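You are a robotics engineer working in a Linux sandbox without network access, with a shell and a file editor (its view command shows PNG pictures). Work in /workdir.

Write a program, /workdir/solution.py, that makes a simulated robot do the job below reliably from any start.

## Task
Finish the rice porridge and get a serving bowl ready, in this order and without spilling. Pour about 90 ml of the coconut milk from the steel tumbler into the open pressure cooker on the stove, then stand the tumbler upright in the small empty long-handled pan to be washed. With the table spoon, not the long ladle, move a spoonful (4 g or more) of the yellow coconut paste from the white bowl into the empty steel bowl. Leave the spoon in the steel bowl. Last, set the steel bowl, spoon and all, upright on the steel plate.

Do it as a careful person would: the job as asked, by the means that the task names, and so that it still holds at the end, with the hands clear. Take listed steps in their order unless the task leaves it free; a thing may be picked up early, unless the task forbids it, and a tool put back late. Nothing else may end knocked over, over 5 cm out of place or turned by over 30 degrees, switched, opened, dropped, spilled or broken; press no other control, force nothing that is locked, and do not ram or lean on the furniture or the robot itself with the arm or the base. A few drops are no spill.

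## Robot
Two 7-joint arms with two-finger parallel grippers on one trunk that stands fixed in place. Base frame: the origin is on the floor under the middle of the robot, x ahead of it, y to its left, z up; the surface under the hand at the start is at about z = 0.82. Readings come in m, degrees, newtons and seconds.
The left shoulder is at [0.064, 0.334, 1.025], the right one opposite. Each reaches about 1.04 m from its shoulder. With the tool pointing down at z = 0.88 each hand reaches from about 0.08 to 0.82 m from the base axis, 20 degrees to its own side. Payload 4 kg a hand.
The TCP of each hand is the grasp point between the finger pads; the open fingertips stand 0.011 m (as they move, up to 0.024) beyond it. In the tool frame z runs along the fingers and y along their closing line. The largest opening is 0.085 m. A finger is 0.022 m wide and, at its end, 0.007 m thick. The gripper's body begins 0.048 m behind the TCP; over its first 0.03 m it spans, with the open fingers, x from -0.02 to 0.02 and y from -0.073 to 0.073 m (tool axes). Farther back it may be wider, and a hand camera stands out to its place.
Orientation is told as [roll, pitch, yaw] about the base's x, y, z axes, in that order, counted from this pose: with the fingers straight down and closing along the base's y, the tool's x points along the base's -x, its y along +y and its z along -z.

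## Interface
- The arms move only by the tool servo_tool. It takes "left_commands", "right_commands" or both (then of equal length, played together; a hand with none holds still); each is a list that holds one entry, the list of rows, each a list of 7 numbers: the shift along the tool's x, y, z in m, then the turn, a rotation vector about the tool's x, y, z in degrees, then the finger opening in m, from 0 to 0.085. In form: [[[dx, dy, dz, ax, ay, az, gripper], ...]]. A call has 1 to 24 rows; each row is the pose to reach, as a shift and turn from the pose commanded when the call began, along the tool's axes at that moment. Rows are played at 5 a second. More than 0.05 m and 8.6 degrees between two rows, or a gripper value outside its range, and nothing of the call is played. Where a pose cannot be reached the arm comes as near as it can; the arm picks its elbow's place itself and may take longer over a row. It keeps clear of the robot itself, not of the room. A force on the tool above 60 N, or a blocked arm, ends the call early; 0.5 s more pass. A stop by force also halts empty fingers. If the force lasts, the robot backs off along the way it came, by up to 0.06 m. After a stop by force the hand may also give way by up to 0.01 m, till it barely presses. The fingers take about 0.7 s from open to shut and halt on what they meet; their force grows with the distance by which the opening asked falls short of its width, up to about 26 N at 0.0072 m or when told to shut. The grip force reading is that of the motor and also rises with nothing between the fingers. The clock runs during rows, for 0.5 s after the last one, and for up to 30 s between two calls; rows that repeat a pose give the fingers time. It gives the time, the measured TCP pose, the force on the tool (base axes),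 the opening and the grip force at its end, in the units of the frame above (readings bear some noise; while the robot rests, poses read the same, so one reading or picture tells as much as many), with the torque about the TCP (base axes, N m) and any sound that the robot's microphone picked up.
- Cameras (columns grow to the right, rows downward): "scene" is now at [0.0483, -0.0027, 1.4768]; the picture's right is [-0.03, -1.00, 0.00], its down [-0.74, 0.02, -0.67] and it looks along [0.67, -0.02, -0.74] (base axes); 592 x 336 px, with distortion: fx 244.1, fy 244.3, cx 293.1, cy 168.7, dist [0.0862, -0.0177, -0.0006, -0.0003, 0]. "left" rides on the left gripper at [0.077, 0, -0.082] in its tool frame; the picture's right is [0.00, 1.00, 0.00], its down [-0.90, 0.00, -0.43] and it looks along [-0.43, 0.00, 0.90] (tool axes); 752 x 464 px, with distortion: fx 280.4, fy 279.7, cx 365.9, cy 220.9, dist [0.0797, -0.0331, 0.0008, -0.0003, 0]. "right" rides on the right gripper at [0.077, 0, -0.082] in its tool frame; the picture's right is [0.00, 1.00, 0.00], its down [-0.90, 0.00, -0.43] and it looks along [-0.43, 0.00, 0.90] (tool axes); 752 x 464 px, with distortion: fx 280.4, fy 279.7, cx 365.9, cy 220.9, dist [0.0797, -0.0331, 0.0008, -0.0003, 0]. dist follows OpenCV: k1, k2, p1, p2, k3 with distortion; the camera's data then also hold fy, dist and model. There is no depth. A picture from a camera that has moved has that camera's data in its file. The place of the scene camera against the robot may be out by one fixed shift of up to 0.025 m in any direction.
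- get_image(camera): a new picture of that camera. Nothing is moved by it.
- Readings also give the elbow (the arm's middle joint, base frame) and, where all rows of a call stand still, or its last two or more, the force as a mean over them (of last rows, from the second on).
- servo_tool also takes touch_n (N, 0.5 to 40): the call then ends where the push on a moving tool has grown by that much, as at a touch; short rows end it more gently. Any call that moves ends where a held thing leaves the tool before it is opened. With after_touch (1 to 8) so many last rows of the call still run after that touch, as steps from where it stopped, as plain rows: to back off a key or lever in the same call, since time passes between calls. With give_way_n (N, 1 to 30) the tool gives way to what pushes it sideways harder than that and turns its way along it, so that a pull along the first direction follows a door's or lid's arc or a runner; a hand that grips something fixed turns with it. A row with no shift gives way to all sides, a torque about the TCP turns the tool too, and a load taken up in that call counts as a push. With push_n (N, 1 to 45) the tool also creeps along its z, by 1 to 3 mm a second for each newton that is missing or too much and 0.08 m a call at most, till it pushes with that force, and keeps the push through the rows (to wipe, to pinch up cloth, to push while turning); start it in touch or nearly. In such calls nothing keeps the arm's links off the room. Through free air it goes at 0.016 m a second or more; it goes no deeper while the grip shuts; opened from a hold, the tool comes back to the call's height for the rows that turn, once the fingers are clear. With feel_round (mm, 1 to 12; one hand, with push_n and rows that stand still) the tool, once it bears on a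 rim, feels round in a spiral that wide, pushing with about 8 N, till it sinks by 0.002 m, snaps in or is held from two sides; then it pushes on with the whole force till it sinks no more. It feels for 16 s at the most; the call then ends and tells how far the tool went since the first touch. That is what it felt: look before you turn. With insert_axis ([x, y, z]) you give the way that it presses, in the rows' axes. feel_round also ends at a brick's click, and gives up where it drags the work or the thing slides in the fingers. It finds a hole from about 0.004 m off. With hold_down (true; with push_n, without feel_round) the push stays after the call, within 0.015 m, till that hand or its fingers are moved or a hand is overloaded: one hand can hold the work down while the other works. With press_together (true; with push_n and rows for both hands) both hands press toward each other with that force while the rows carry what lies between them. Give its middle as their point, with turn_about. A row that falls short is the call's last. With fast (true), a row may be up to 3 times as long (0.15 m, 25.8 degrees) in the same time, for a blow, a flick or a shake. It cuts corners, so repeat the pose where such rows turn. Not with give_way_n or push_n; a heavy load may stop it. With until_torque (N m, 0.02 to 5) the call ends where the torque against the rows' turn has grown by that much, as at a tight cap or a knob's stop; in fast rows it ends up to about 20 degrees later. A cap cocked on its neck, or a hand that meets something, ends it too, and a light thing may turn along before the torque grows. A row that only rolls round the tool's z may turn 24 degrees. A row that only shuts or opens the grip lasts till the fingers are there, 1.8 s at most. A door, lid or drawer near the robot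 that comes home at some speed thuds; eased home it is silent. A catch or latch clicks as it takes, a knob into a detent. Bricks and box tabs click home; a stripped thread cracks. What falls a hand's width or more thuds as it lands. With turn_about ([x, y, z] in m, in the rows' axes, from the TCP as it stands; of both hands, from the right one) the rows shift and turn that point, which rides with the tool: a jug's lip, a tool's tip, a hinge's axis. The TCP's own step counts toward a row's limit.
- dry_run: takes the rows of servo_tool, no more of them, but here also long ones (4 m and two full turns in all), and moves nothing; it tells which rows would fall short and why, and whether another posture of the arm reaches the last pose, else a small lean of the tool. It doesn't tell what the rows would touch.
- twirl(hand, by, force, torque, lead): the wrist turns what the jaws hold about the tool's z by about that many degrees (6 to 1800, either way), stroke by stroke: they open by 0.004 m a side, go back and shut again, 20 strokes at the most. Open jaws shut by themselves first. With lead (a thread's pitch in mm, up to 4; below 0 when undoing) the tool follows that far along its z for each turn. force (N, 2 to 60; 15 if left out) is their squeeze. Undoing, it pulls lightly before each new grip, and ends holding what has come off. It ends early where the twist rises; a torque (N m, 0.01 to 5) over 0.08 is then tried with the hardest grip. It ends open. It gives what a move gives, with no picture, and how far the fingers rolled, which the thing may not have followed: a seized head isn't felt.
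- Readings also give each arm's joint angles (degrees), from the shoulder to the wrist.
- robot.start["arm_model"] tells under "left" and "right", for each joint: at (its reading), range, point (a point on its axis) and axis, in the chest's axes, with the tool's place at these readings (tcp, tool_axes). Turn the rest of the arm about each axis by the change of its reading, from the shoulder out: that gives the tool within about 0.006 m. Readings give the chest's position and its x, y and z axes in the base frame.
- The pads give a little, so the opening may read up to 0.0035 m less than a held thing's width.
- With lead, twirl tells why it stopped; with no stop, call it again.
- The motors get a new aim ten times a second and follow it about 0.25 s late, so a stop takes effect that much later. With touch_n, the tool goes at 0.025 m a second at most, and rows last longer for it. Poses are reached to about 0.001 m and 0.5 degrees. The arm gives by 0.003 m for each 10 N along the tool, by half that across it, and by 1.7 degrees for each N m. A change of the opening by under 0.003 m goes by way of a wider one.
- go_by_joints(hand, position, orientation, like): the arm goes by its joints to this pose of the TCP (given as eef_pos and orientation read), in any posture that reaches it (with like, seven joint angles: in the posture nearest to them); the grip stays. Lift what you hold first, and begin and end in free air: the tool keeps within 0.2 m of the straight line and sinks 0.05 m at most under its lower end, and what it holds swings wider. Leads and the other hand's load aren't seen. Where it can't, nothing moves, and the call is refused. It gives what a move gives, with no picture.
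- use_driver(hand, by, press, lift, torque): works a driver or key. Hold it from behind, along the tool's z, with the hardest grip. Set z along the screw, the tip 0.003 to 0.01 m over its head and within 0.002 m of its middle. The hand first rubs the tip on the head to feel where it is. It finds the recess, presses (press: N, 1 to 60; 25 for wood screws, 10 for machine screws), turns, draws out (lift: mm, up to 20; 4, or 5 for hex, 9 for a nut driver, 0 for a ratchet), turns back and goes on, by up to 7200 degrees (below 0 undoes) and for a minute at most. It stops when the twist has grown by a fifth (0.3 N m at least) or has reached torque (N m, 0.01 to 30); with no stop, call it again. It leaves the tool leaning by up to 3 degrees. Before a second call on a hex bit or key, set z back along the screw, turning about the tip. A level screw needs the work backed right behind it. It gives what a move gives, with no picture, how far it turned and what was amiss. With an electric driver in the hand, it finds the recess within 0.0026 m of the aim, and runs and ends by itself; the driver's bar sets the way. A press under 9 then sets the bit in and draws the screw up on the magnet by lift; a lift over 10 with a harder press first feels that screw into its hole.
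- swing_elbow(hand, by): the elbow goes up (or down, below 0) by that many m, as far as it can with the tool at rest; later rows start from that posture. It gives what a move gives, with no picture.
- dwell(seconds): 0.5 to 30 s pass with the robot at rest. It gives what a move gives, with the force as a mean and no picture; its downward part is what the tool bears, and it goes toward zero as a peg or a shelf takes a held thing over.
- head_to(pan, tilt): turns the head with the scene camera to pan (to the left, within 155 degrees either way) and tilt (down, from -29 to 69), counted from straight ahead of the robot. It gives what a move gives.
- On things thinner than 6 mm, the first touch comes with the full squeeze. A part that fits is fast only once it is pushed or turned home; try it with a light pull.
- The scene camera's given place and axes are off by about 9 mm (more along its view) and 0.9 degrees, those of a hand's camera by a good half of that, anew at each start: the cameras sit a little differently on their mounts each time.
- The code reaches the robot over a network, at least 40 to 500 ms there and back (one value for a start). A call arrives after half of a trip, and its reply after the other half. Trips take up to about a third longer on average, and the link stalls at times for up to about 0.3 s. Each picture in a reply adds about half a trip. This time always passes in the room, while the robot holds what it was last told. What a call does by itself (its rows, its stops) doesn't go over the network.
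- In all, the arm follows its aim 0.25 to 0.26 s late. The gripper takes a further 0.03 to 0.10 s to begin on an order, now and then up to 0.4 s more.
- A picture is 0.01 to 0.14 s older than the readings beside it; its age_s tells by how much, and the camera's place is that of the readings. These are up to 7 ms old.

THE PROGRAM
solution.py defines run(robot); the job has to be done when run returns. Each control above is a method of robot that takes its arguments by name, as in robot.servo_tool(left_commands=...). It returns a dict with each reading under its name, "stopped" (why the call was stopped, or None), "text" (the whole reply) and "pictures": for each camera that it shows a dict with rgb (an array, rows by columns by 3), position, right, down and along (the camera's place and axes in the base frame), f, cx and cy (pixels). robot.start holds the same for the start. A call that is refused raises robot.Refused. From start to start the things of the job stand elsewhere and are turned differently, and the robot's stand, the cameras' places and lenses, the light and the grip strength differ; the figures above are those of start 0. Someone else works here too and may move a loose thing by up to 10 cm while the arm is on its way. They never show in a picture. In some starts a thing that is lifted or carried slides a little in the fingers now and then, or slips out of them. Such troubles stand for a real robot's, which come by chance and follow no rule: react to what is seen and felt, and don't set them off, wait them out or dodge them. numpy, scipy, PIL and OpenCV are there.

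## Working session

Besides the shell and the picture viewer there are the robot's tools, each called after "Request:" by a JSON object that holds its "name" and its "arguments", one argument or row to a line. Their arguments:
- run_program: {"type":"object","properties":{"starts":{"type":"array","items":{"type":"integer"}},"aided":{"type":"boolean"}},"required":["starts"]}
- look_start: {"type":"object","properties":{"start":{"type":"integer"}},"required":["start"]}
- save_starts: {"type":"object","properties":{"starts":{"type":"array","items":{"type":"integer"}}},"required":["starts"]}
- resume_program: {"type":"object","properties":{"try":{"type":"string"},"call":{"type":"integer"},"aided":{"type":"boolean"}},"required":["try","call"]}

Start 0 reads:
time: 0.0
left_eef_pos: [0.3308, 0.3192, 1.2799]
left_orientation: [0.0, 0.0, 0.0]
left_force: [0.4, -0.3, -0.1]
left_ft_torque: [0.03, -0.01, 0.03]
left_gripper_width: 0.0852
left_grasp_force: 0.1
left_joint angles: [48.3, -3.1, 42.6, 65.0, 2.4, 117.3, 175.3]
left_elbow: [0.054, 0.3501, 1.4472]
right_eef_pos: [0.3738, -0.3353, 1.1293]
right_orientation: [0.0, -0.1, 0.0]
right_force: [-0.6, 0.4, -0.1]
right_ft_torque: [0.04, -0.02, 0.0]
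right_gripper_width: 0.0853
right_grasp_force: 0.0
right_joint angles: [104.3, -27.7, 70.1, 92.9, 26.1, 96.5, 146.7]
right_elbow: [0.1144, -0.5128, 1.4034]
chest position: [0.0001, 0.0, 1.0248]
chest axes: [[1.0, 0.0, 0.0], [0.0, 1.0, 0.0], [0.0, 0.0, 1.0]]
head pan, tilt: [-1.5, 47.9]
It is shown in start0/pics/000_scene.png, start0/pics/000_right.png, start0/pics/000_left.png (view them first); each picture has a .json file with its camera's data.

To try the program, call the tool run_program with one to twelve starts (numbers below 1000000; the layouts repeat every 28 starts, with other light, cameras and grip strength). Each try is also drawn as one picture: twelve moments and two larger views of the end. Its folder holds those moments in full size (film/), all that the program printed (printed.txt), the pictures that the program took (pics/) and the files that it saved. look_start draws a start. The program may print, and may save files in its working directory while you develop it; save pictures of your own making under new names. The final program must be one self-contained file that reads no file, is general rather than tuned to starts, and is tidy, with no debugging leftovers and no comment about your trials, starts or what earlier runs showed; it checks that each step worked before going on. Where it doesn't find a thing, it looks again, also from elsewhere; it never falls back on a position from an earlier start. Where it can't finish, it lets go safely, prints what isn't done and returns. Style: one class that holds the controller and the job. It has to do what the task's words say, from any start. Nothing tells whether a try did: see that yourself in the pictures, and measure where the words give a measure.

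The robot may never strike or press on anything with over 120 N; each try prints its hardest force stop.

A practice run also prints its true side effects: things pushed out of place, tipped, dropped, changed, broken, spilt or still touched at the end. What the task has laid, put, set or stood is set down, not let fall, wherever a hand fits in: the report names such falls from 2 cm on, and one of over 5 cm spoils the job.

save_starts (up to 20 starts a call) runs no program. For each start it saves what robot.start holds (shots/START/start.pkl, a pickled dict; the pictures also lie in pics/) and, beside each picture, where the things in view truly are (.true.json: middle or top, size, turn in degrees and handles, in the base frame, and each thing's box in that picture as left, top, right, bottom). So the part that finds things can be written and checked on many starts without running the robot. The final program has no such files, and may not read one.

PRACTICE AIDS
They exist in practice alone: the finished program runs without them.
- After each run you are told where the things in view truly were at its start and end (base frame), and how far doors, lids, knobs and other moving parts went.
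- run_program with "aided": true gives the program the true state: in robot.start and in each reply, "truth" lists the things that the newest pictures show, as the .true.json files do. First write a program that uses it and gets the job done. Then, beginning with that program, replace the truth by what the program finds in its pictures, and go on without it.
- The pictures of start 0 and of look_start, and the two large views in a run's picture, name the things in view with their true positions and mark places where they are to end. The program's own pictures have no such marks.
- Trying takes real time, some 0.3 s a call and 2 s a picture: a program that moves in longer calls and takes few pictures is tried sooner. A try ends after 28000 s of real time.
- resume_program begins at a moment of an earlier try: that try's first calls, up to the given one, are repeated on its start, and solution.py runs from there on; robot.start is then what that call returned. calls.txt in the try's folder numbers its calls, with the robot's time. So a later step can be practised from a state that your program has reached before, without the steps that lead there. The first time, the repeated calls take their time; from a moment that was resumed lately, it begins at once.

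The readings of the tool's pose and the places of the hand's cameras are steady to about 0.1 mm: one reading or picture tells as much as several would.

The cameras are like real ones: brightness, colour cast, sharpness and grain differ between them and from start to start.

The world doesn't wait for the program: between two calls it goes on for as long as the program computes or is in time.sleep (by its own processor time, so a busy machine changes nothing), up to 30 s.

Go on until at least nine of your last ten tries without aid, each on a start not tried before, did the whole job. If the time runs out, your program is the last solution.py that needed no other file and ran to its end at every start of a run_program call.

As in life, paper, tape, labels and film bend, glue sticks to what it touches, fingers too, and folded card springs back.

```bash
cd /workdir; ls -laR . | head -50; nproc; free -g; python3 -c "import numpy, scipy, cv2, PIL; print(numpy.__version__, scipy.__version__, cv2.__version__, PIL.__version__)"; python3 --version; pip list 2>/dev/null
```

```text
.:
total 16
drwxr-xr-x  4 agent agent 4096 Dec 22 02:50 .
drwxr-xr-x 22 root  root  4096 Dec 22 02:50 ..
drwxr-xr-x  2 agent agent 4096 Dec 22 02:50 pics
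drwxr-xr-x  3 agent agent 4096 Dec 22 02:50 start0

./pics:
total 8
drwxr-xr-x 2 agent agent 4096 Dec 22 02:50 .
drwxr-xr-x 4 agent agent 4096 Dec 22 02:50 ..

./start0:
total 12
drwxr-xr-x 3 agent agent 4096 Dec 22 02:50 .
drwxr-xr-x 4 agent agent 4096 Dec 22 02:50 ..
drwxr-xr-x 2 agent agent 4096 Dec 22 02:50 pics

./start0/pics:
total 1244
drwxr-xr-x 2 agent agent   4096 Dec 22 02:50 .
drwxr-xr-x 3 agent agent   4096 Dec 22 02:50 ..
-rw-r--r-- 1 agent agent    270 Jan  1  1970 000_left.json
-rw-r--r-- 1 agent agent 470894 Jan  1  1970 000_left.png
-rw-r--r-- 1 agent agent    274 Jan  1  1970 000_right.json
-rw-r--r-- 1 agent agent 482631 Jan  1  1970 000_right.png
-rw-r--r-- 1 agent agent    279 Jan  1  1970 000_scene.json
-rw-r--r-- 1 agent agent 295915 Jan  1  1970 000_scene.png
2
               total        used        free      shared  buff/cache   available
Mem:               3           0           3           0           0           3
Swap:              0           0           0
2.3.5 1.16.1 4.12.0 12.3.0
Python 3.13.15
```

View /workdir/start0/pics/000_scene.png

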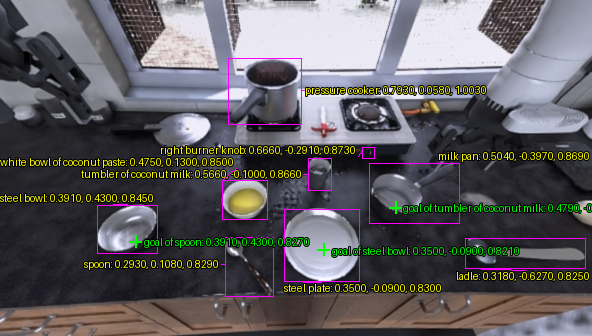

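View /workdir/start0/pics/000_right.png

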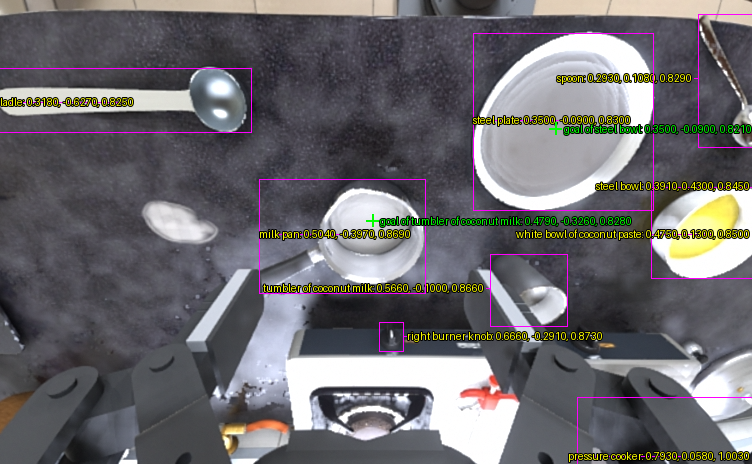

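View /workdir/start0/pics/000_left.png

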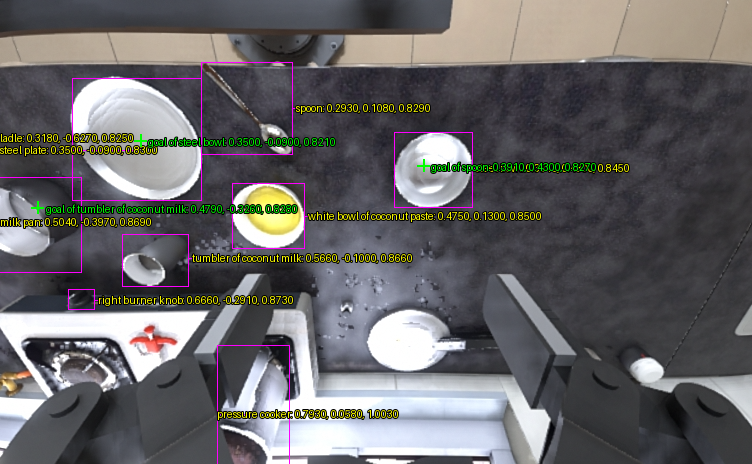

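Request:
{"name": "save_starts", "arguments": {
  "starts": [0,1,2,3,4,5,6,7,8,9,10,11,12,13,14,15,16,17,18,19]
}}

```text
shots/0: start.pkl, pics/000_scene.true.json, pics/000_right.true.json, pics/000_left.true.json
shots/1: start.pkl, pics/000_scene.true.json, pics/000_right.true.json, pics/000_left.true.json
shots/2: start.pkl, pics/000_scene.true.json, pics/000_right.true.json, pics/000_left.true.json
shots/3: start.pkl, pics/000_scene.true.json, pics/000_right.true.json, pics/000_left.true.json
shots/4: start.pkl, pics/000_scene.true.json, pics/000_right.true.json, pics/000_left.true.json
shots/5: start.pkl, pics/000_scene.true.json, pics/000_right.true.json, pics/000_left.true.json
shots/6: start.pkl, pics/000_scene.true.json, pics/000_right.true.json, pics/000_left.true.json
shots/7: start.pkl, pics/000_scene.true.json, pics/000_right.true.json, pics/000_left.true.json
shots/8: start.pkl, pics/000_scene.true.json, pics/000_right.true.json, pics/000_left.true.json
shots/9: start.pkl, pics/000_scene.true.json, pics/000_right.true.json, pics/000_left.true.json
shots/10: start.pkl, pics/000_scene.true.json, pics/000_right.true.json, pics/000_left.true.json
shots/11: start.pkl, pics/000_scene.true.json, pics/000_right.true.json, pics/000_left.true.json
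shots/12: start.pkl, pics/000_scene.true.json, pics/000_right.true.json, pics/000_left.true.json
shots/13: start.pkl, pics/000_scene.true.json, pics/000_right.true.json, pics/000_left.true.json
shots/14: start.pkl, pics/000_scene.true.json, pics/000_right.true.json, pics/000_left.true.json
shots/15: start.pkl, pics/000_scene.true.json, pics/000_right.true.json, pics/000_left.true.json
shots/16: start.pkl, pics/000_scene.true.json, pics/000_right.true.json, pics/000_left.true.json
shots/17: start.pkl, pics/000_scene.true.json, pics/000_right.true.json, pics/000_left.true.json
shots/18: start.pkl, pics/000_scene.true.json, pics/000_right.true.json, pics/000_left.true.json
shots/19: start.pkl, pics/000_scene.true.json, pics/000_right.true.json, pics/000_left.true.json
```

```bash
cd /workdir; cat start0/pics/*.json; ls -R shots | head -30
```

```text
{"position": [0.2547, 0.3188, 1.361], "right": [0.0, 1.0, 0.0012], "down": [0.9025, -0.0005, 0.4306], "along": [0.4306, 0.0009, -0.9025], "f": 280.4, "cx": 365.9, "cy": 220.9, "fy": 279.7, "dist": [0.0797, -0.0331, 0.0008, -0.0003, 0], "model": "radial", "age_s": 0.052}{"position": [0.2967, -0.3356, 1.2097], "right": [0.001, 1.0, 0.0009], "down": [0.9022, -0.0013, 0.4313], "along": [0.4313, 0.0004, -0.9022], "f": 280.4, "cx": 365.9, "cy": 220.9, "fy": 279.7, "dist": [0.0797, -0.0331, 0.0008, -0.0003, 0], "model": "radial", "age_s": 0.022}{"position": [0.0483, -0.0027, 1.4768], "right": [-0.0254, -0.9997, 0.0], "down": [-0.7412, 0.0188, -0.671], "along": [0.6708, -0.0171, -0.7414], "f": 244.1, "cx": 293.1, "cy": 168.7, "fy": 244.3, "dist": [0.0862, -0.0177, -0.0006, -0.0003, 0], "model": "radial", "age_s": 0.049}shots:
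0
1
10
11
12
13
14
15
16
17
18
19
2
3
4
5
6
7
8
9

shots/0:
pics
start.pkl

shots/0/pics:
000_left.json
000_left.png
000_left.true.json
```

```bash
cd /workdir; ls shots/0/pics; cat shots/0/pics/000_scene.true.json; echo; python3 -c "
import pickle
d=pickle.load(open('shots/0/start.pkl','rb'))
for k,v in d.items():
    if k=='pictures':
        for c,p in v.items(): print(c,{a:(b if a!='rgb' else b.shape) for a,b in p.items()})
    else: print(k,repr(v))
"
```

```text
000_left.json
000_left.png
000_left.true.json
000_right.json
000_right.png
000_right.true.json
000_scene.json
000_scene.png
000_scene.true.json
{"time_s": 0.0, "things": [{"name": "tumbler of coconut milk", "centre": [0.566, -0.1, 0.866], "size": [0.069, 0.069, 0.092], "yaw": -60.0, "tilt": 0, "foot_top_z": [0.82, 0.912], "box": [308, 158, 331, 190]}, {"name": "pressure cooker", "centre": [0.793, 0.058, 1.003], "size": [0.215, 0.367, 0.14], "yaw": -90.0, "tilt": 0, "foot_top_z": [0.933, 1.073], "box": [228, 58, 301, 124]}, {"name": "milk pan", "centre": [0.504, -0.397, 0.869], "size": [0.288, 0.145, 0.098], "yaw": -68.0, "tilt": 0, "foot_top_z": [0.82, 0.918], "handles": [[0.539, -0.475, 0.896]], "box": [369, 163, 459, 223]}, {"name": "spoon", "centre": [0.293, 0.108, 0.829], "size": [0.189, 0.039, 0.018], "yaw": 42.0, "tilt": 0, "foot_top_z": [0.82, 0.838], "handles": [[0.274, 0.09, 0.828]], "box": [225, 237, 273, 296]}, {"name": "white bowl of coconut paste", "centre": [0.475, 0.13, 0.85], "size": [0.132, 0.132, 0.059], "yaw": -83.0, "tilt": 0, "foot_top_z": [0.82, 0.879], "box": [222, 180, 267, 219]}, {"name": "steel bowl", "centre": [0.391, 0.43, 0.845], "size": [0.132, 0.132, 0.051], "yaw": -174.0, "tilt": 0, "foot_top_z": [0.82, 0.871], "box": [97, 205, 157, 253]}, {"name": "steel plate", "top": [0.35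, -0.09, 0.821], "size": [0.116, 0.116], "yaw": -90.0}, {"name": "ladle", "centre": [0.318, -0.627, 0.825], "size": [0.318, 0.068, 0.05], "yaw": -89.0, "tilt": 10, "foot_top_z": [0.774, 0.876], "box": [465, 238, 585, 268]}, {"name": "right burner knob", "centre": [0.666, -0.291, 0.873], "handles": [[0.656, -0.291, 0.873]], "moves": "turns", "axis": [-1.0, 0.0, 0.0], "pivot": [0.674, -0.291, 0.873], "now": 0.0, "shut_open": [0.0, 180.0], "box": [362, 147, 374, 158]}, {"name": "steel plate", "centre": [0.35, -0.09, 0.83], "size": [0.208, 0.208, 0.02], "yaw": -90.0, "tilt": 0, "foot_top_z": [0.82, 0.84], "box": [284, 209, 359, 281]}]}
stopped None
text 'time: 0.0\nleft_eef_pos: [0.3308, 0.3192, 1.2799]\nleft_orientation: [0.0, 0.0, 0.0]\nleft_force: [0.4, -0.3, -0.1]\nleft_ft_torque: [0.03, -0.01, 0.03]\nleft_gripper_width: 0.0852\nleft_grasp_force: 0.1\nleft_joint angles: [48.3, -3.1, 42.6, 65.0, 2.4, 117.3, 175.3]\nleft_elbow: [0.054, 0.3501, 1.4472]\nright_eef_pos: [0.3738, -0.3353, 1.1293]\nright_orientation: [0.0, -0.1, 0.0]\nright_force: [-0.6, 0.4, -0.1]\nright_ft_torque: [0.04, -0.02, 0.0]\nright_gripper_width: 0.0853\nright_grasp_force: 0.0\nright_joint angles: [104.3, -27.7, 70.1, 92.9, 26.1, 96.5, 146.7]\nright_elbow: [0.1144, -0.5128, 1.4034]\nchest position: [0.0001, 0.0, 1.0248]\nchest axes: [[1.0, 0.0, 0.0], [0.0, 1.0, 0.0], [0.0, 0.0, 1.0]]\nhead pan, tilt: [-1.5, 47.9]'
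time 0.0
left_eef_pos [0.3308, 0.3192, 1.2799]
left_orientation [0.0, 0.0, 0.0]
left_force [0.4, -0.3, -0.1]
left_ft_torque [0.03, -0.01, 0.03]
left_gripper_width 0.0852
left_grasp_force 0.1
left_joint angles [48.3, -3.1, 42.6, 65.0, 2.4, 117.3, 175.3]
left_elbow [0.054, 0.3501, 1.4472]
right_eef_pos [0.3738, -0.3353, 1.1293]
right_orientation [0.0, -0.1, 0.0]
right_force [-0.6, 0.4, -0.1]
right_ft_torque [0.04, -0.02, 0.0]
right_gripper_width 0.0853
right_grasp_force 0.0
right_joint angles [104.3, -27.7, 70.1, 92.9, 26.1, 96.5, 146.7]
right_elbow [0.1144, -0.5128, 1.4034]
chest position [0.0001, 0.0, 1.0248]
chest axes [[1.0, 0.0, 0.0], [0.0, 1.0, 0.0], [0.0, 0.0, 1.0]]
head pan, tilt [-1.5, 47.9]
scene {'position': array([ 0.0483, -0.0027,  1.4768]), 'right': array([-0.0254, -0.9997,  0.    ]), 'down': array([-0.7412,  0.0188, -0.671 ]), 'along': array([ 0.6708, -0.0171, -0.7414]), 'f': 244.1, 'cx': 293.1, 'cy': 168.7, 'fy': 244.3, 'dist': array([ 0.0862, -0.0177, -0.0006, -0.0003,  0.    ]), 'model': 'radial', 'age_s': 0.049, 'rgb': (336, 592, 3)}
right {'position': array([ 0.2967, -0.3356,  1.2097]), 'right': array([1.e-03, 1.e+00, 9.e-04]), 'down': array([ 0.9022, -0.0013,  0.4313]), 'along': array([ 4.313e-01,  4.000e-04, -9.022e-01]), 'f': 280.4, 'cx': 365.9, 'cy': 220.9, 'fy': 279.7, 'dist': array([ 0.0797, -0.0331,  0.0008, -0.0003,  0.    ]), 'model': 'radial', 'age_s': 0.022, 'rgb': (464, 752, 3)}
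left {'position': array([0.2547, 0.3188, 1.361 ]), 'right': array([0.    , 1.    , 0.0012]), 'down': array([ 9.025e-01, -5.000e-04,  4.306e-01]), 'along': array([ 4.306e-01,  9.000e-04, -9.025e-01]), 'f': 280.4, 'cx': 365.9, 'cy': 220.9, 'fy': 279.7, 'dist': array([ 0.0797, -0.0331,  0.0008, -0.0003,  0.    ]), 'model': 'radial', 'age_s': 0.052, 'rgb': (464, 752, 3)}
arm_model {'left': {'at': [48.29, -3.14, 42.57, 65.03, 2.4, 117.26, 175.33], 'range': [[-175.0, 175.0], [-126.0, 126.0], [-175.0, 175.0], [2.0, 145.0], [-175.0, 175.0], [-117.0, 117.0], [-175.0, 175.0]], 'point': [[0.06, 0.33, -0.1284], [0.064, 0.3336, 0.0], [0.0611, 0.3464, 0.2101], [0.0528, 0.3487, 0.4204], [0.2368, 0.3273, 0.5161], [0.3306, 0.3195, 0.5646], [0.3307, 0.3193, 0.3972]], 'axis': [[0.0, 0.0, -1.0], [0.7465, 0.6654, 0.0], [-0.0365, 0.0409, 0.9985], [0.1003, 0.9943, -0.0371], [0.886, -0.0723, 0.4581], [0.0812, 0.9967, 0.0002], [0.0001, 0.0002, -1.0]], 'slides': [False, False, False, False, False, False, False], 'tcp': [0.3307, 0.3193, 0.2551], 'tool_axes': [[-1.0, -0.0003, -0.0001], [-0.0003, 1.0, 0.0002], [0.0001, 0.0002, -1.0]]}, 'right': {'at': [104.27, -27.67, 70.13, 92.86, 26.1, 96.47, 146.67], 'range': [[-175.0, 175.0], [-126.0, 126.0], [-175.0, 175.0], [2.0, 145.0], [-175.0, 175.0], [-117.0, 117.0], [-175.0, 175.0]], 'point': [[0.06, -0.33, -0.1284], [0.0652, -0.3287, 0.0], [0.0955, -0.4218, 0.1863], [0.1162, -0.5119, 0.3754], [0.2858, -0.3936, 0.4019], [0.3737, -0.3357, 0.4139], [0.3738, -0.3355, 0.2464]], 'axis': [[0.0, 0.0, 1.0], [-0.9691, -0.2465, 0.0], [-0.1145, 0.4501, -0.8856], [-0.5348, 0.7234, 0.4368], [-0.8304, -0.5454, -0.1135], [-0.5489, 0.8359, -0.0004], [-0.0009, -0.0001, 1.0]], 'slides': [False, False, False, False, False, False, False], 'tcp': [0.3739, -0.3355, 0.1044], 'tool_axes':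 [[-1.0, 0.0007, -0.0009], [0.0007, 1.0, 0.0001], [0.0009, 0.0001, -1.0]]}}
```

```bash
cd /workdir; mkdir -p dev out; cat > dev/mont.py <<'E'
import pickle,sys,numpy as np,cv2
cam=sys.argv[1]; ids=[int(a) for a in sys.argv[4:]]; nc=int(sys.argv[2]); out=sys.argv[3]
ims=[]
for i in ids:
    d=pickle.load(open(f'shots/{i}/start.pkl','rb'))
    im=d['pictures'][cam]['rgb'][:,:,::-1].copy()
    cv2.putText(im,str(i),(5,25),0,0.8,(0,0,255),2)
    ims.append(im)
while len(ims)%nc: ims.append(np.zeros_like(ims[0]))
cv2.imwrite(out,np.vstack([np.hstack(ims[i:i+nc]) for i in range(0,len(ims),nc)]))
E
python3 dev/mont.py scene 3 out/m1.png 0 1 2 3 4 5 6 7 8 9 10 11
python3 - <<'E'
import json,pickle
for i in range(20):
    th={}
    for c in ['scene','left','right']:
        for t in json.load(open(f'/workdir/shots/{i}/pics/000_{c}.true.json'))['things']:
            if 'centre' in t: th[t['name']]=t
    d=pickle.load(open(f'/workdir/shots/{i}/start.pkl','rb'))
    print(i,d['left_eef_pos'],d['right_eef_pos'],d['head pan, tilt'],d['chest position'])
    for n,t in th.items(): print('    ',n,t['centre'],t.get('size'),t.get('yaw'),t.get('tilt'),t.get('foot_top_z'),t.get('handles'))
E
```

```text
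0 [0.3308, 0.3192, 1.2799] [0.3738, -0.3353, 1.1293] [-1.5, 47.9] [0.0001, 0.0, 1.0248]
     tumbler of coconut milk [0.566, -0.1, 0.866] [0.069, 0.069, 0.092] -60.0 0 [0.82, 0.912] None
     pressure cooker [0.793, 0.058, 1.003] [0.215, 0.367, 0.14] -90.0 0 [0.933, 1.073] None
     milk pan [0.504, -0.397, 0.869] [0.288, 0.145, 0.098] -68.0 0 [0.82, 0.918] [[0.539, -0.475, 0.896]]
     spoon [0.293, 0.108, 0.829] [0.189, 0.039, 0.018] 42.0 0 [0.82, 0.838] [[0.274, 0.09, 0.828]]
     white bowl of coconut paste [0.475, 0.13, 0.85] [0.132, 0.132, 0.059] -83.0 0 [0.82, 0.879] None
     steel bowl [0.391, 0.43, 0.845] [0.132, 0.132, 0.051] -174.0 0 [0.82, 0.871] None
     ladle [0.318, -0.627, 0.825] [0.318, 0.068, 0.05] -89.0 10 [0.774, 0.876] None
     right burner knob [0.666, -0.291, 0.873] None None None None [[0.656, -0.291, 0.873]]
     steel plate [0.35, -0.09, 0.83] [0.208, 0.208, 0.02] -90.0 0 [0.82, 0.84] None
1 [0.3244, 0.1906, 1.2801] [0.499, -0.3353, 1.1295] [0.7, 44.7] [0.0001, 0.0, 1.0248]
     tumbler of coconut milk [0.702, -0.104, 0.866] [0.069, 0.069, 0.092] -86.0 0 [0.82, 0.912] None
     pressure cooker [0.893, 0.008, 1.003] [0.215, 0.367, 0.14] -90.0 0 [0.933, 1.073] None
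     milk pan [0.608, -0.36, 0.869] [0.288, 0.145, 0.098] -172.0 1 [0.818, 0.92] [[0.524, -0.376, 0.895]]
     spoon [0.384, 0.145, 0.829] [0.189, 0.039, 0.018] -47.0 0 [0.82, 0.838] [[0.366, 0.164, 0.828]]
     white bowl of coconut paste [0.578, 0.122, 0.85] [0.132, 0.132, 0.059] 79.0 0 [0.82, 0.879] None
     steel bowl [0.391, 0.352, 0.845] [0.132, 0.132, 0.051] 86.0 0 [0.82, 0.871] None
     right burner knob [0.766, -0.341, 0.873] None None None None [[0.756, -0.341, 0.873]]
     steel plate [0.461, -0.09, 0.83] [0.208, 0.208, 0.02] 82.0 0 [0.82, 0.84] None
     lighter button [0.817, -0.182, 0.916] None None None None None
     ladle [0.418, -0.677, 0.825] [0.318, 0.068, 0.05] -89.0 10 [0.774, 0.876] None
2 [0.3093, 0.2141, 1.28] [0.4991, -0.3353, 1.1296] [-8.1, 46.3] [-0.0001, -0.0001, 1.0248]
     tumbler of coconut milk [0.593, -0.064, 0.866] [0.069, 0.069, 0.092] 6.0 0 [0.82, 0.912] None
     pressure cooker [0.893, 0.008, 1.003] [0.215, 0.367, 0.14] -90.0 0 [0.933, 1.073] None
     milk pan [0.637, -0.355, 0.869] [0.288, 0.145, 0.098] -90.0 0 [0.82, 0.918] [[0.64, -0.44, 0.896]]
     spoon [0.411, 0.099, 0.829] [0.189, 0.039, 0.018] -79.0 0 [0.82, 0.838] [[0.406, 0.125, 0.828]]
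     white bowl of coconut paste [0.561, 0.056, 0.85] [0.132, 0.132, 0.059] 90.0 0 [0.82, 0.879] None
     steel bowl [0.592, 0.439, 0.845] [0.132, 0.132, 0.051] 35.0 0 [0.82, 0.871] None
     steel plate [0.435, -0.199, 0.83] [0.208, 0.208, 0.02] 89.0 0 [0.82, 0.84] None
     right burner knob [0.766, -0.341, 0.873] None None None None [[0.756, -0.341, 0.873]]
     lighter button [0.817, -0.182, 0.916] None None None None None
     ladle [0.418, -0.677, 0.825] [0.318, 0.068, 0.05] -89.0 10 [0.774, 0.876] None
3 [0.2843, 0.2462, 1.2794] [0.3735, -0.3356, 1.1291] [2.4, 42.5] [-0.0, -0.0002, 1.0247]
     tumbler of coconut milk [0.61, -0.04, 0.866] [0.069, 0.069, 0.092] -177.0 0 [0.82, 0.912] None
     pressure cooker [0.893, 0.058, 1.003] [0.215, 0.367, 0.14] -90.0 0 [0.933, 1.073] None
     milk pan [0.626, -0.441, 0.869] [0.288, 0.145, 0.098] -97.0 0 [0.82, 0.918] [[0.62, -0.526, 0.896]]
     spoon [0.414, 0.123, 0.829] [0.189, 0.039, 0.018] -34.0 0 [0.82, 0.838] [[0.392, 0.137, 0.828]]
     white bowl of coconut paste [0.59, 0.15, 0.85] [0.132, 0.132, 0.059] -90.0 0 [0.82, 0.879] None
     steel bowl [0.551, 0.421, 0.845] [0.132, 0.132, 0.051] -144.0 0 [0.82, 0.871] None
     steel plate [0.415, -0.128, 0.83] [0.208, 0.208, 0.02] -88.0 0 [0.82, 0.84] None
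     ladle [0.418, -0.627, 0.825] [0.318, 0.068, 0.05] -89.0 10 [0.774, 0.876] None
4 [0.3482, 0.4172, 1.2799] [0.3741, -0.3356, 1.1291] [6.6, 44.7] [0.0001, 0.0, 1.0248]
     tumbler of coconut milk [0.65, -0.034, 0.866] [0.069, 0.069, 0.092] 116.0 0 [0.82, 0.912] None
     pressure cooker [0.843, 0.058, 1.003] [0.215, 0.367, 0.14] -90.0 0 [0.933, 1.073] None
     milk pan [0.445, -0.362, 0.869] [0.288, 0.145, 0.098] -176.0 0 [0.82, 0.918] [[0.36, -0.371, 0.896]]
     spoon [0.336, 0.264, 0.829] [0.189, 0.039, 0.018] 87.0 0 [0.82, 0.838] [[0.335, 0.238, 0.828]]
     white bowl of coconut paste [0.542, 0.133, 0.85] [0.132, 0.132, 0.059] -137.0 0 [0.82, 0.879] None
     steel bowl [0.451, 0.522, 0.845] [0.132, 0.132, 0.051] 158.0 0 [0.82, 0.871] None
     ladle [0.368, -0.627, 0.825] [0.318, 0.068, 0.05] -89.0 10 [0.774, 0.876] None
     steel plate [0.4, -0.09, 0.83] [0.208, 0.208, 0.02] -90.0 0 [0.82, 0.84] None
     right burner knob [0.716, -0.291, 0.873] None None None None [[0.706, -0.291, 0.873]]
5 [0.311, 0.2118, 1.2801] [0.3734, -0.3354, 1.1292] [-16.9, 46.0] [0.0002, -0.0001, 1.025]
     tumbler of coconut milk [0.703, -0.044, 0.866] [0.069, 0.069, 0.092] 103.0 0 [0.82, 0.912] None
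     pressure cooker [0.893, 0.008, 1.003] [0.215, 0.367, 0.14] -90.0 0 [0.933, 1.073] None
     milk pan [0.625, -0.553, 0.869] [0.288, 0.145, 0.098] -73.0 0 [0.82, 0.918] [[0.654, -0.634, 0.896]]
     spoon [0.398, 0.228, 0.829] [0.189, 0.039, 0.018] 110.0 0 [0.82, 0.838] [[0.407, 0.203, 0.828]]
     white bowl of coconut paste [0.591, 0.112, 0.85] [0.132, 0.132, 0.059] 3.0 0 [0.82, 0.879] None
     steel bowl [0.555, 0.305, 0.845] [0.132, 0.132, 0.051] -175.0 0 [0.82, 0.871] None
     steel plate [0.517, -0.1, 0.83] [0.208, 0.208, 0.02] 75.0 0 [0.82, 0.84] None
     ladle [0.418, -0.677, 0.825] [0.318, 0.068, 0.05] -89.0 10 [0.774, 0.876] None
6 [0.329, 0.3213, 1.2799] [0.374, -0.3356, 1.1293] [0.6, 45.7] [0.0001, -0.0001, 1.0248]
     tumbler of coconut milk [0.669, -0.017, 0.866] [0.069, 0.069, 0.092] 88.0 0 [0.82, 0.912] None
     pressure cooker [0.893, 0.008, 1.003] [0.215, 0.367, 0.14] -90.0 0 [0.933, 1.073] None
     milk pan [0.661, -0.359, 0.869] [0.288, 0.145, 0.098] -85.0 0 [0.82, 0.918] [[0.672, -0.444, 0.896]]
     spoon [0.376, 0.294, 0.829] [0.189, 0.039, 0.018] 92.0 0 [0.82, 0.838] [[0.377, 0.268, 0.828]]
     white bowl of coconut paste [0.451, 0.072, 0.85] [0.132, 0.132, 0.059] -176.0 0 [0.82, 0.879] None
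     steel bowl [0.505, 0.459, 0.845] [0.132, 0.132, 0.051] -122.0 0 [0.82, 0.871] None
     steel plate [0.415, -0.181, 0.83] [0.208, 0.208, 0.02] 9.0 0 [0.82, 0.84] None
     ladle [0.418, -0.677, 0.825] [0.318, 0.068, 0.05] -89.0 10 [0.774, 0.876] None
7 [0.3292, 0.1823, 1.28] [0.3735, -0.3353, 1.1292] [-7.2, 47.5] [-0.0003, -0.0001, 1.0247]
     tumbler of coconut milk [0.659, -0.253, 0.866] [0.069, 0.069, 0.092] -115.0 0 [0.82, 0.912] None
     pressure cooker [0.843, -0.042, 1.003] [0.215, 0.367, 0.14] -90.0 0 [0.933, 1.073] None
     milk pan [0.559, -0.494, 0.869] [0.288, 0.145, 0.098] -54.0 0 [0.82, 0.918] [[0.612, -0.561, 0.896]]
     spoon [0.319, 0.033, 0.829] [0.189, 0.039, 0.018] 70.0 0 [0.82, 0.838] [[0.31, 0.008, 0.828]]
     white bowl of coconut paste [0.539, 0.037, 0.85] [0.132, 0.132, 0.059] -10.0 0 [0.82, 0.879] None
     steel bowl [0.437, 0.252, 0.845] [0.132, 0.132, 0.051] 52.0 0 [0.82, 0.871] None
     steel plate [0.4, -0.19, 0.83] [0.208, 0.208, 0.02] -90.0 0 [0.82, 0.84] None
     right burner knob [0.716, -0.391, 0.873] None None None None [[0.706, -0.391, 0.873]]
8 [0.3119, 0.3377, 1.2795] [0.3738, -0.3355, 1.1292] [4.2, 40.9] [0.0002, -0.0003, 1.025]
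     tumbler of coconut milk [0.67, 0.119, 0.866] [0.069, 0.069, 0.092] -32.0 0 [0.82, 0.912] None
     pressure cooker [0.893, 0.058, 1.003] [0.215, 0.367, 0.14] -90.0 0 [0.933, 1.073] None
     milk pan [0.554, -0.327, 0.869] [0.288, 0.145, 0.098] 163.0 0 [0.82, 0.918] [[0.472, -0.305, 0.896]]
     spoon [0.499, 0.102, 0.829] [0.189, 0.039, 0.018] 23.0 0 [0.82, 0.838] [[0.475, 0.092, 0.828]]
     white bowl of coconut paste [0.577, 0.326, 0.85] [0.132, 0.132, 0.059] -77.0 0 [0.82, 0.879] None
     steel bowl [0.509, 0.508, 0.845] [0.132, 0.132, 0.051] -26.0 0 [0.82, 0.871] None
     ladle [0.418, -0.627, 0.825] [0.318, 0.068, 0.05] -89.0 10 [0.774, 0.876] None
     steel plate [0.45, -0.09, 0.83] [0.208, 0.208, 0.02] -90.0 0 [0.82, 0.84] None
9 [0.322, 0.3283, 1.2798] [0.3738, -0.3355, 1.1291] [0.0, 42.7] [0.0001, -0.0001, 1.0248]
     tumbler of coconut milk [0.512, -0.047, 0.866] [0.069, 0.069, 0.092] -5.0 0 [0.82, 0.912] None
     pressure cooker [0.843, 0.058, 1.003] [0.215, 0.367, 0.14] -90.0 0 [0.933, 1.073] None
     milk pan [0.587, -0.305, 0.869] [0.288, 0.145, 0.098] -90.0 0 [0.82, 0.918] [[0.59, -0.39, 0.896]]
     spoon [0.386, 0.061, 0.829] [0.189, 0.039, 0.018] 106.0 0 [0.82, 0.838] [[0.393, 0.036, 0.828]]
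     white bowl of coconut paste [0.472, 0.26, 0.85] [0.132, 0.132, 0.059] 117.0 0 [0.82, 0.879] None
     steel bowl [0.464, 0.491, 0.845] [0.132, 0.132, 0.051] -127.0 0 [0.82, 0.871] None
     steel plate [0.382, -0.284, 0.83] [0.208, 0.208, 0.02] -97.0 0 [0.82, 0.84] None
     ladle [0.368, -0.627, 0.825] [0.318, 0.068, 0.05] -89.0 10 [0.774, 0.876] None
     right burner knob [0.716, -0.291, 0.873] None None None None [[0.706, -0.291, 0.873]]
10 [0.3226, 0.1935, 1.2801] [0.3735, -0.3358, 1.1291] [-14.9, 45.4] [-0.0, 0.0, 1.0248]
     tumbler of coconut milk [0.695, 0.021, 0.866] [0.069, 0.069, 0.092] -100.0 0 [0.82, 0.912] None
     pressure cooker [0.893, -0.042, 1.003] [0.215, 0.367, 0.14] -90.0 0 [0.933, 1.073] None
     milk pan [0.499, -0.421, 0.869] [0.288, 0.145, 0.098] -166.0 0 [0.82, 0.918] [[0.417, -0.445, 0.896]]
     spoon [0.35, 0.249, 0.829] [0.189, 0.039, 0.018] 80.0 0 [0.82, 0.838] [[0.346, 0.223, 0.828]]
     white bowl of coconut paste [0.393, 0.003, 0.85] [0.132, 0.132, 0.059] -175.0 0 [0.82, 0.879] None
     steel bowl [0.571, 0.25, 0.845] [0.132, 0.132, 0.051] 119.0 0 [0.82, 0.871] None
     steel plate [0.45, -0.19, 0.83] [0.208, 0.208, 0.02] -90.0 0 [0.82, 0.84] None
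11 [0.3023, 0.2239, 1.28] [0.3738, -0.3356, 1.1292] [-9.0, 47.0] [0.0001, 0.0001, 1.025]
     tumbler of coconut milk [0.571, -0.172, 0.866] [0.069, 0.069, 0.092] 51.0 0 [0.82, 0.912] None
     pressure cooker [0.843, 0.008, 1.003] [0.215, 0.367, 0.14] -90.0 0 [0.933, 1.073] None
     milk pan [0.563, -0.426, 0.869] [0.288, 0.145, 0.098] 84.0 0 [0.82, 0.918] [[0.569, -0.341, 0.896]]
     spoon [0.352, 0.257, 0.829] [0.189, 0.039, 0.018] -110.0 0 [0.82, 0.838] [[0.361, 0.282, 0.828]]
     white bowl of coconut paste [0.526, 0.128, 0.85] [0.132, 0.132, 0.059] -18.0 0 [0.82, 0.879] None
     steel bowl [0.513, 0.326, 0.845] [0.132, 0.132, 0.051] 24.0 0 [0.82, 0.871] None
     steel plate [0.368, -0.099, 0.83] [0.208, 0.208, 0.02] 7.0 0 [0.82, 0.84] None
     ladle [0.368, -0.677, 0.825] [0.318, 0.068, 0.05] -89.0 10 [0.774, 0.876] None
     right burner knob [0.716, -0.341, 0.873] None None None None [[0.706, -0.341, 0.873]]
12 [0.367, 0.4003, 1.2797] [0.3737, -0.3356, 1.1293] [-1.5, 45.1] [0.0001, -0.0001, 1.0246]
     tumbler of coconut milk [0.564, 0.015, 0.866] [0.069, 0.069, 0.092] -176.0 0 [0.82, 0.912] None
     pressure cooker [0.893, 0.058, 1.003] [0.215, 0.367, 0.14] -90.0 0 [0.933, 1.073] None
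     milk pan [0.57, -0.497, 0.869] [0.288, 0.145, 0.098] -98.0 0 [0.82, 0.918] [[0.561, -0.581, 0.896]]
     spoon [0.397, 0.313, 0.829] [0.189, 0.039, 0.018] -150.0 0 [0.82, 0.838] [[0.42, 0.326, 0.828]]
     white bowl of coconut paste [0.441, 0.049, 0.85] [0.132, 0.132, 0.059] -3.0 0 [0.82, 0.879] None
     steel bowl [0.524, 0.515, 0.845] [0.132, 0.132, 0.051] -40.0 0 [0.82, 0.871] None
     steel plate [0.425, -0.158, 0.83] [0.208, 0.208, 0.02] 102.0 0 [0.82, 0.84] None
     ladle [0.418, -0.627, 0.825] [0.318, 0.068, 0.05] -89.0 10 [0.774, 0.876] None
13 [0.3135, 0.2078, 1.2799] [0.3736, -0.3352, 1.1294] [1.5, 49.3] [-0.0002, 0.0, 1.0248]
     tumbler of coconut milk [0.579, -0.185, 0.866] [0.069, 0.069, 0.092] 95.0 0 [0.82, 0.912] None
     pressure cooker [0.843, -0.042, 1.003] [0.215, 0.367, 0.14] -90.0 0 [0.933, 1.073] None
     milk pan [0.519, -0.425, 0.869] [0.288, 0.145, 0.098] 168.0 0 [0.82, 0.918] [[0.434, -0.41, 0.896]]
     spoon [0.322, 0.162, 0.829] [0.189, 0.039, 0.018] -105.0 0 [0.82, 0.838] [[0.329, 0.187, 0.828]]
     white bowl of coconut paste [0.54, 0.05, 0.85] [0.132, 0.132, 0.059] -90.0 0 [0.82, 0.879] None
     steel bowl [0.399, 0.436, 0.845] [0.132, 0.132, 0.051] 156.0 0 [0.82, 0.871] None
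     steel plate [0.377, -0.156, 0.83] [0.208, 0.208, 0.02] -10.0 0 [0.82, 0.84] None
     right burner knob [0.716, -0.391, 0.873] None None None None [[0.706, -0.391, 0.873]]
14 [0.2871, 0.2432, 1.2796] [0.499, -0.3352, 1.1296] [0.4, 41.0] [-0.0001, 0.0001, 1.0247]
     tumbler of coconut milk [0.645, -0.105, 0.866] [0.069, 0.069, 0.092] -35.0 0 [0.82, 0.912] None
     pressure cooker [0.893, 0.008, 1.003] [0.215, 0.367, 0.14] -90.0 0 [0.933, 1.073] None
     milk pan [0.661, -0.456, 0.869] [0.288, 0.145, 0.098] -84.0 0 [0.82, 0.918] [[0.673, -0.54, 0.896]]
     spoon [0.373, 0.051, 0.829] [0.189, 0.039, 0.018] -99.0 0 [0.82, 0.838] [[0.377, 0.077, 0.828]]
     white bowl of coconut paste [0.544, 0.281, 0.85] [0.132, 0.132, 0.059] -97.0 0 [0.82, 0.879] None
     steel bowl [0.567, 0.501, 0.845] [0.132, 0.132, 0.051] 56.0 0 [0.82, 0.871] None
     steel plate [0.421, -0.228, 0.83] [0.208, 0.208, 0.02] -77.0 0 [0.82, 0.84] None
     right burner knob [0.766, -0.341, 0.873] None None None None [[0.756, -0.341, 0.873]]
     lighter button [0.817, -0.182, 0.916] None None None None None
     ladle [0.418, -0.677, 0.825] [0.318, 0.068, 0.05] -89.0 10 [0.774, 0.876] None
15 [0.2878, 0.2426, 1.2795] [0.499, -0.3353, 1.1294] [0.0, 47.1] [0.0, -0.0001, 1.0249]
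     tumbler of coconut milk [0.666, -0.126, 0.866] [0.069, 0.069, 0.092] -88.0 0 [0.82, 0.912] None
     pressure cooker [0.843, 0.008, 1.003] [0.215, 0.367, 0.14] -90.0 0 [0.933, 1.073] None
     milk pan [0.565, -0.45, 0.869] [0.288, 0.145, 0.098] -108.0 0 [0.82, 0.918] [[0.542, -0.533, 0.896]]
     spoon [0.353, 0.068, 0.829] [0.189, 0.039, 0.018] -32.0 0 [0.82, 0.838] [[0.331, 0.082, 0.828]]
     white bowl of coconut paste [0.547, 0.19, 0.85] [0.132, 0.132, 0.059] -7.0 0 [0.82, 0.879] None
     steel bowl [0.444, 0.382, 0.845] [0.132, 0.132, 0.051] 41.0 0 [0.82, 0.871] None
     right burner knob [0.716, -0.341, 0.873] None None None None [[0.706, -0.341, 0.873]]
     lighter button [0.767, -0.182, 0.916] None None None None None
     steel plate [0.4, -0.14, 0.83] [0.208, 0.208, 0.02] -90.0 0 [0.82, 0.84] None
     gas lighter [0.855, -0.189, 0.915] [0.099, 0.149, 0.022] -94.0 0 [0.904, 0.926] None
     ladle [0.368, -0.677, 0.825] [0.318, 0.068, 0.05] -89.0 10 [0.774, 0.876] None
16 [0.3099, 0.2131, 1.2799] [0.3734, -0.3357, 1.1292] [-1.6, 41.8] [0.0, 0.0001, 1.0249]
     tumbler of coconut milk [0.629, -0.083, 0.866] [0.069, 0.069, 0.092] -116.0 0 [0.82, 0.912] None
     pressure cooker [0.893, -0.042, 1.003] [0.215, 0.367, 0.14] -90.0 0 [0.933, 1.073] None
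     milk pan [0.619, -0.522, 0.869] [0.288, 0.145, 0.098] -125.0 0 [0.82, 0.918] [[0.573, -0.594, 0.896]]
     spoon [0.387, 0.114, 0.829] [0.189, 0.039, 0.018] 86.0 0 [0.82, 0.838] [[0.385, 0.088, 0.828]]
     white bowl of coconut paste [0.59, 0.05, 0.85] [0.132, 0.132, 0.059] -90.0 0 [0.82, 0.879] None
     steel bowl [0.52, 0.442, 0.845] [0.132, 0.132, 0.051] 166.0 0 [0.82, 0.871] None
     steel plate [0.403, -0.158, 0.83] [0.208, 0.208, 0.02] 89.0 0 [0.82, 0.84] None
17 [0.3285, 0.1833, 1.28] [0.3738, -0.3356, 1.1293] [-5.4, 45.9] [-0.0, -0.0001, 1.0248]
     tumbler of coconut milk [0.696, -0.041, 0.866] [0.069, 0.069, 0.092] 66.0 0 [0.82, 0.912] None
     pressure cooker [0.893, 0.008, 1.003] [0.215, 0.367, 0.14] -90.0 0 [0.933, 1.073] None
     milk pan [0.665, -0.329, 0.869] [0.288, 0.145, 0.098] -96.0 0 [0.82, 0.918] [[0.659, -0.414, 0.896]]
     spoon [0.411, 0.373, 0.829] [0.189, 0.039, 0.018] -105.0 0 [0.82, 0.838] [[0.418, 0.398, 0.828]]
     white bowl of coconut paste [0.575, 0.114, 0.85] [0.132, 0.132, 0.059] -175.0 0 [0.82, 0.879] None
     steel bowl [0.586, 0.303, 0.845] [0.132, 0.132, 0.051] -177.0 0 [0.82, 0.871] None
     steel plate [0.403, -0.096, 0.83] [0.208, 0.208, 0.02] -87.0 0 [0.82, 0.84] None
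     ladle [0.418, -0.677, 0.825] [0.318, 0.068, 0.05] -89.0 10 [0.774, 0.876] None
18 [0.2907, 0.2392, 1.2795] [0.3734, -0.3354, 1.1292] [-1.4, 40.4] [0.0001, 0.0003, 1.0248]
     tumbler of coconut milk [0.464, 0.041, 0.866] [0.069, 0.069, 0.092] -8.0 0 [0.82, 0.912] None
     pressure cooker [0.843, 0.008, 1.003] [0.215, 0.367, 0.14] -90.0 0 [0.933, 1.073] None
     milk pan [0.587, -0.355, 0.869] [0.288, 0.145, 0.098] -90.0 0 [0.82, 0.918] [[0.59, -0.44, 0.896]]
     spoon [0.369, 0.032, 0.829] [0.189, 0.039, 0.018] -96.0 0 [0.82, 0.838] [[0.372, 0.058, 0.828]]
     white bowl of coconut paste [0.512, 0.216, 0.85] [0.132, 0.132, 0.059] 163.0 0 [0.82, 0.879] None
     steel bowl [0.347, 0.406, 0.845] [0.132, 0.132, 0.051] -119.0 0 [0.82, 0.871] None
     steel plate [0.374, -0.23, 0.83] [0.208, 0.208, 0.02] -96.0 0 [0.82, 0.84] None
     ladle [0.368, -0.677, 0.825] [0.318, 0.068, 0.05] -89.0 10 [0.774, 0.876] None
     right burner knob [0.716, -0.341, 0.873] None None None None [[0.706, -0.341, 0.873]]
19 [0.2797, 0.2515, 1.279] [0.374, -0.3354, 1.1291] [-3.3, 43.8] [-0.0, -0.0, 1.0249]
     tumbler of coconut milk [0.6, -0.079, 0.866] [0.069, 0.069, 0.092] 73.0 0 [0.82, 0.912] None
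     pressure cooker [0.843, 0.008, 1.003] [0.215, 0.367, 0.14] -90.0 0 [0.933, 1.073] None
     milk pan [0.587, -0.355, 0.869] [0.288, 0.145, 0.098] -90.0 0 [0.82, 0.918] [[0.59, -0.44, 0.896]]
     spoon [0.352, 0.09, 0.829] [0.189, 0.039, 0.018] 126.0 0 [0.82, 0.838] [[0.367, 0.069, 0.828]]
     white bowl of coconut paste [0.523, 0.076, 0.85] [0.132, 0.132, 0.059] 112.0 0 [0.82, 0.879] None
     steel bowl [0.433, 0.433, 0.845] [0.132, 0.132, 0.051] -164.0 0 [0.82, 0.871] None
     steel plate [0.4, -0.14, 0.83] [0.208, 0.208, 0.02] -90.0 0 [0.82, 0.84] None
     ladle [0.368, -0.677, 0.825] [0.318, 0.068, 0.05] -89.0 10 [0.774, 0.876] None
     right burner knob [0.716, -0.341, 0.873] None None None None [[0.706, -0.341, 0.873]]
```

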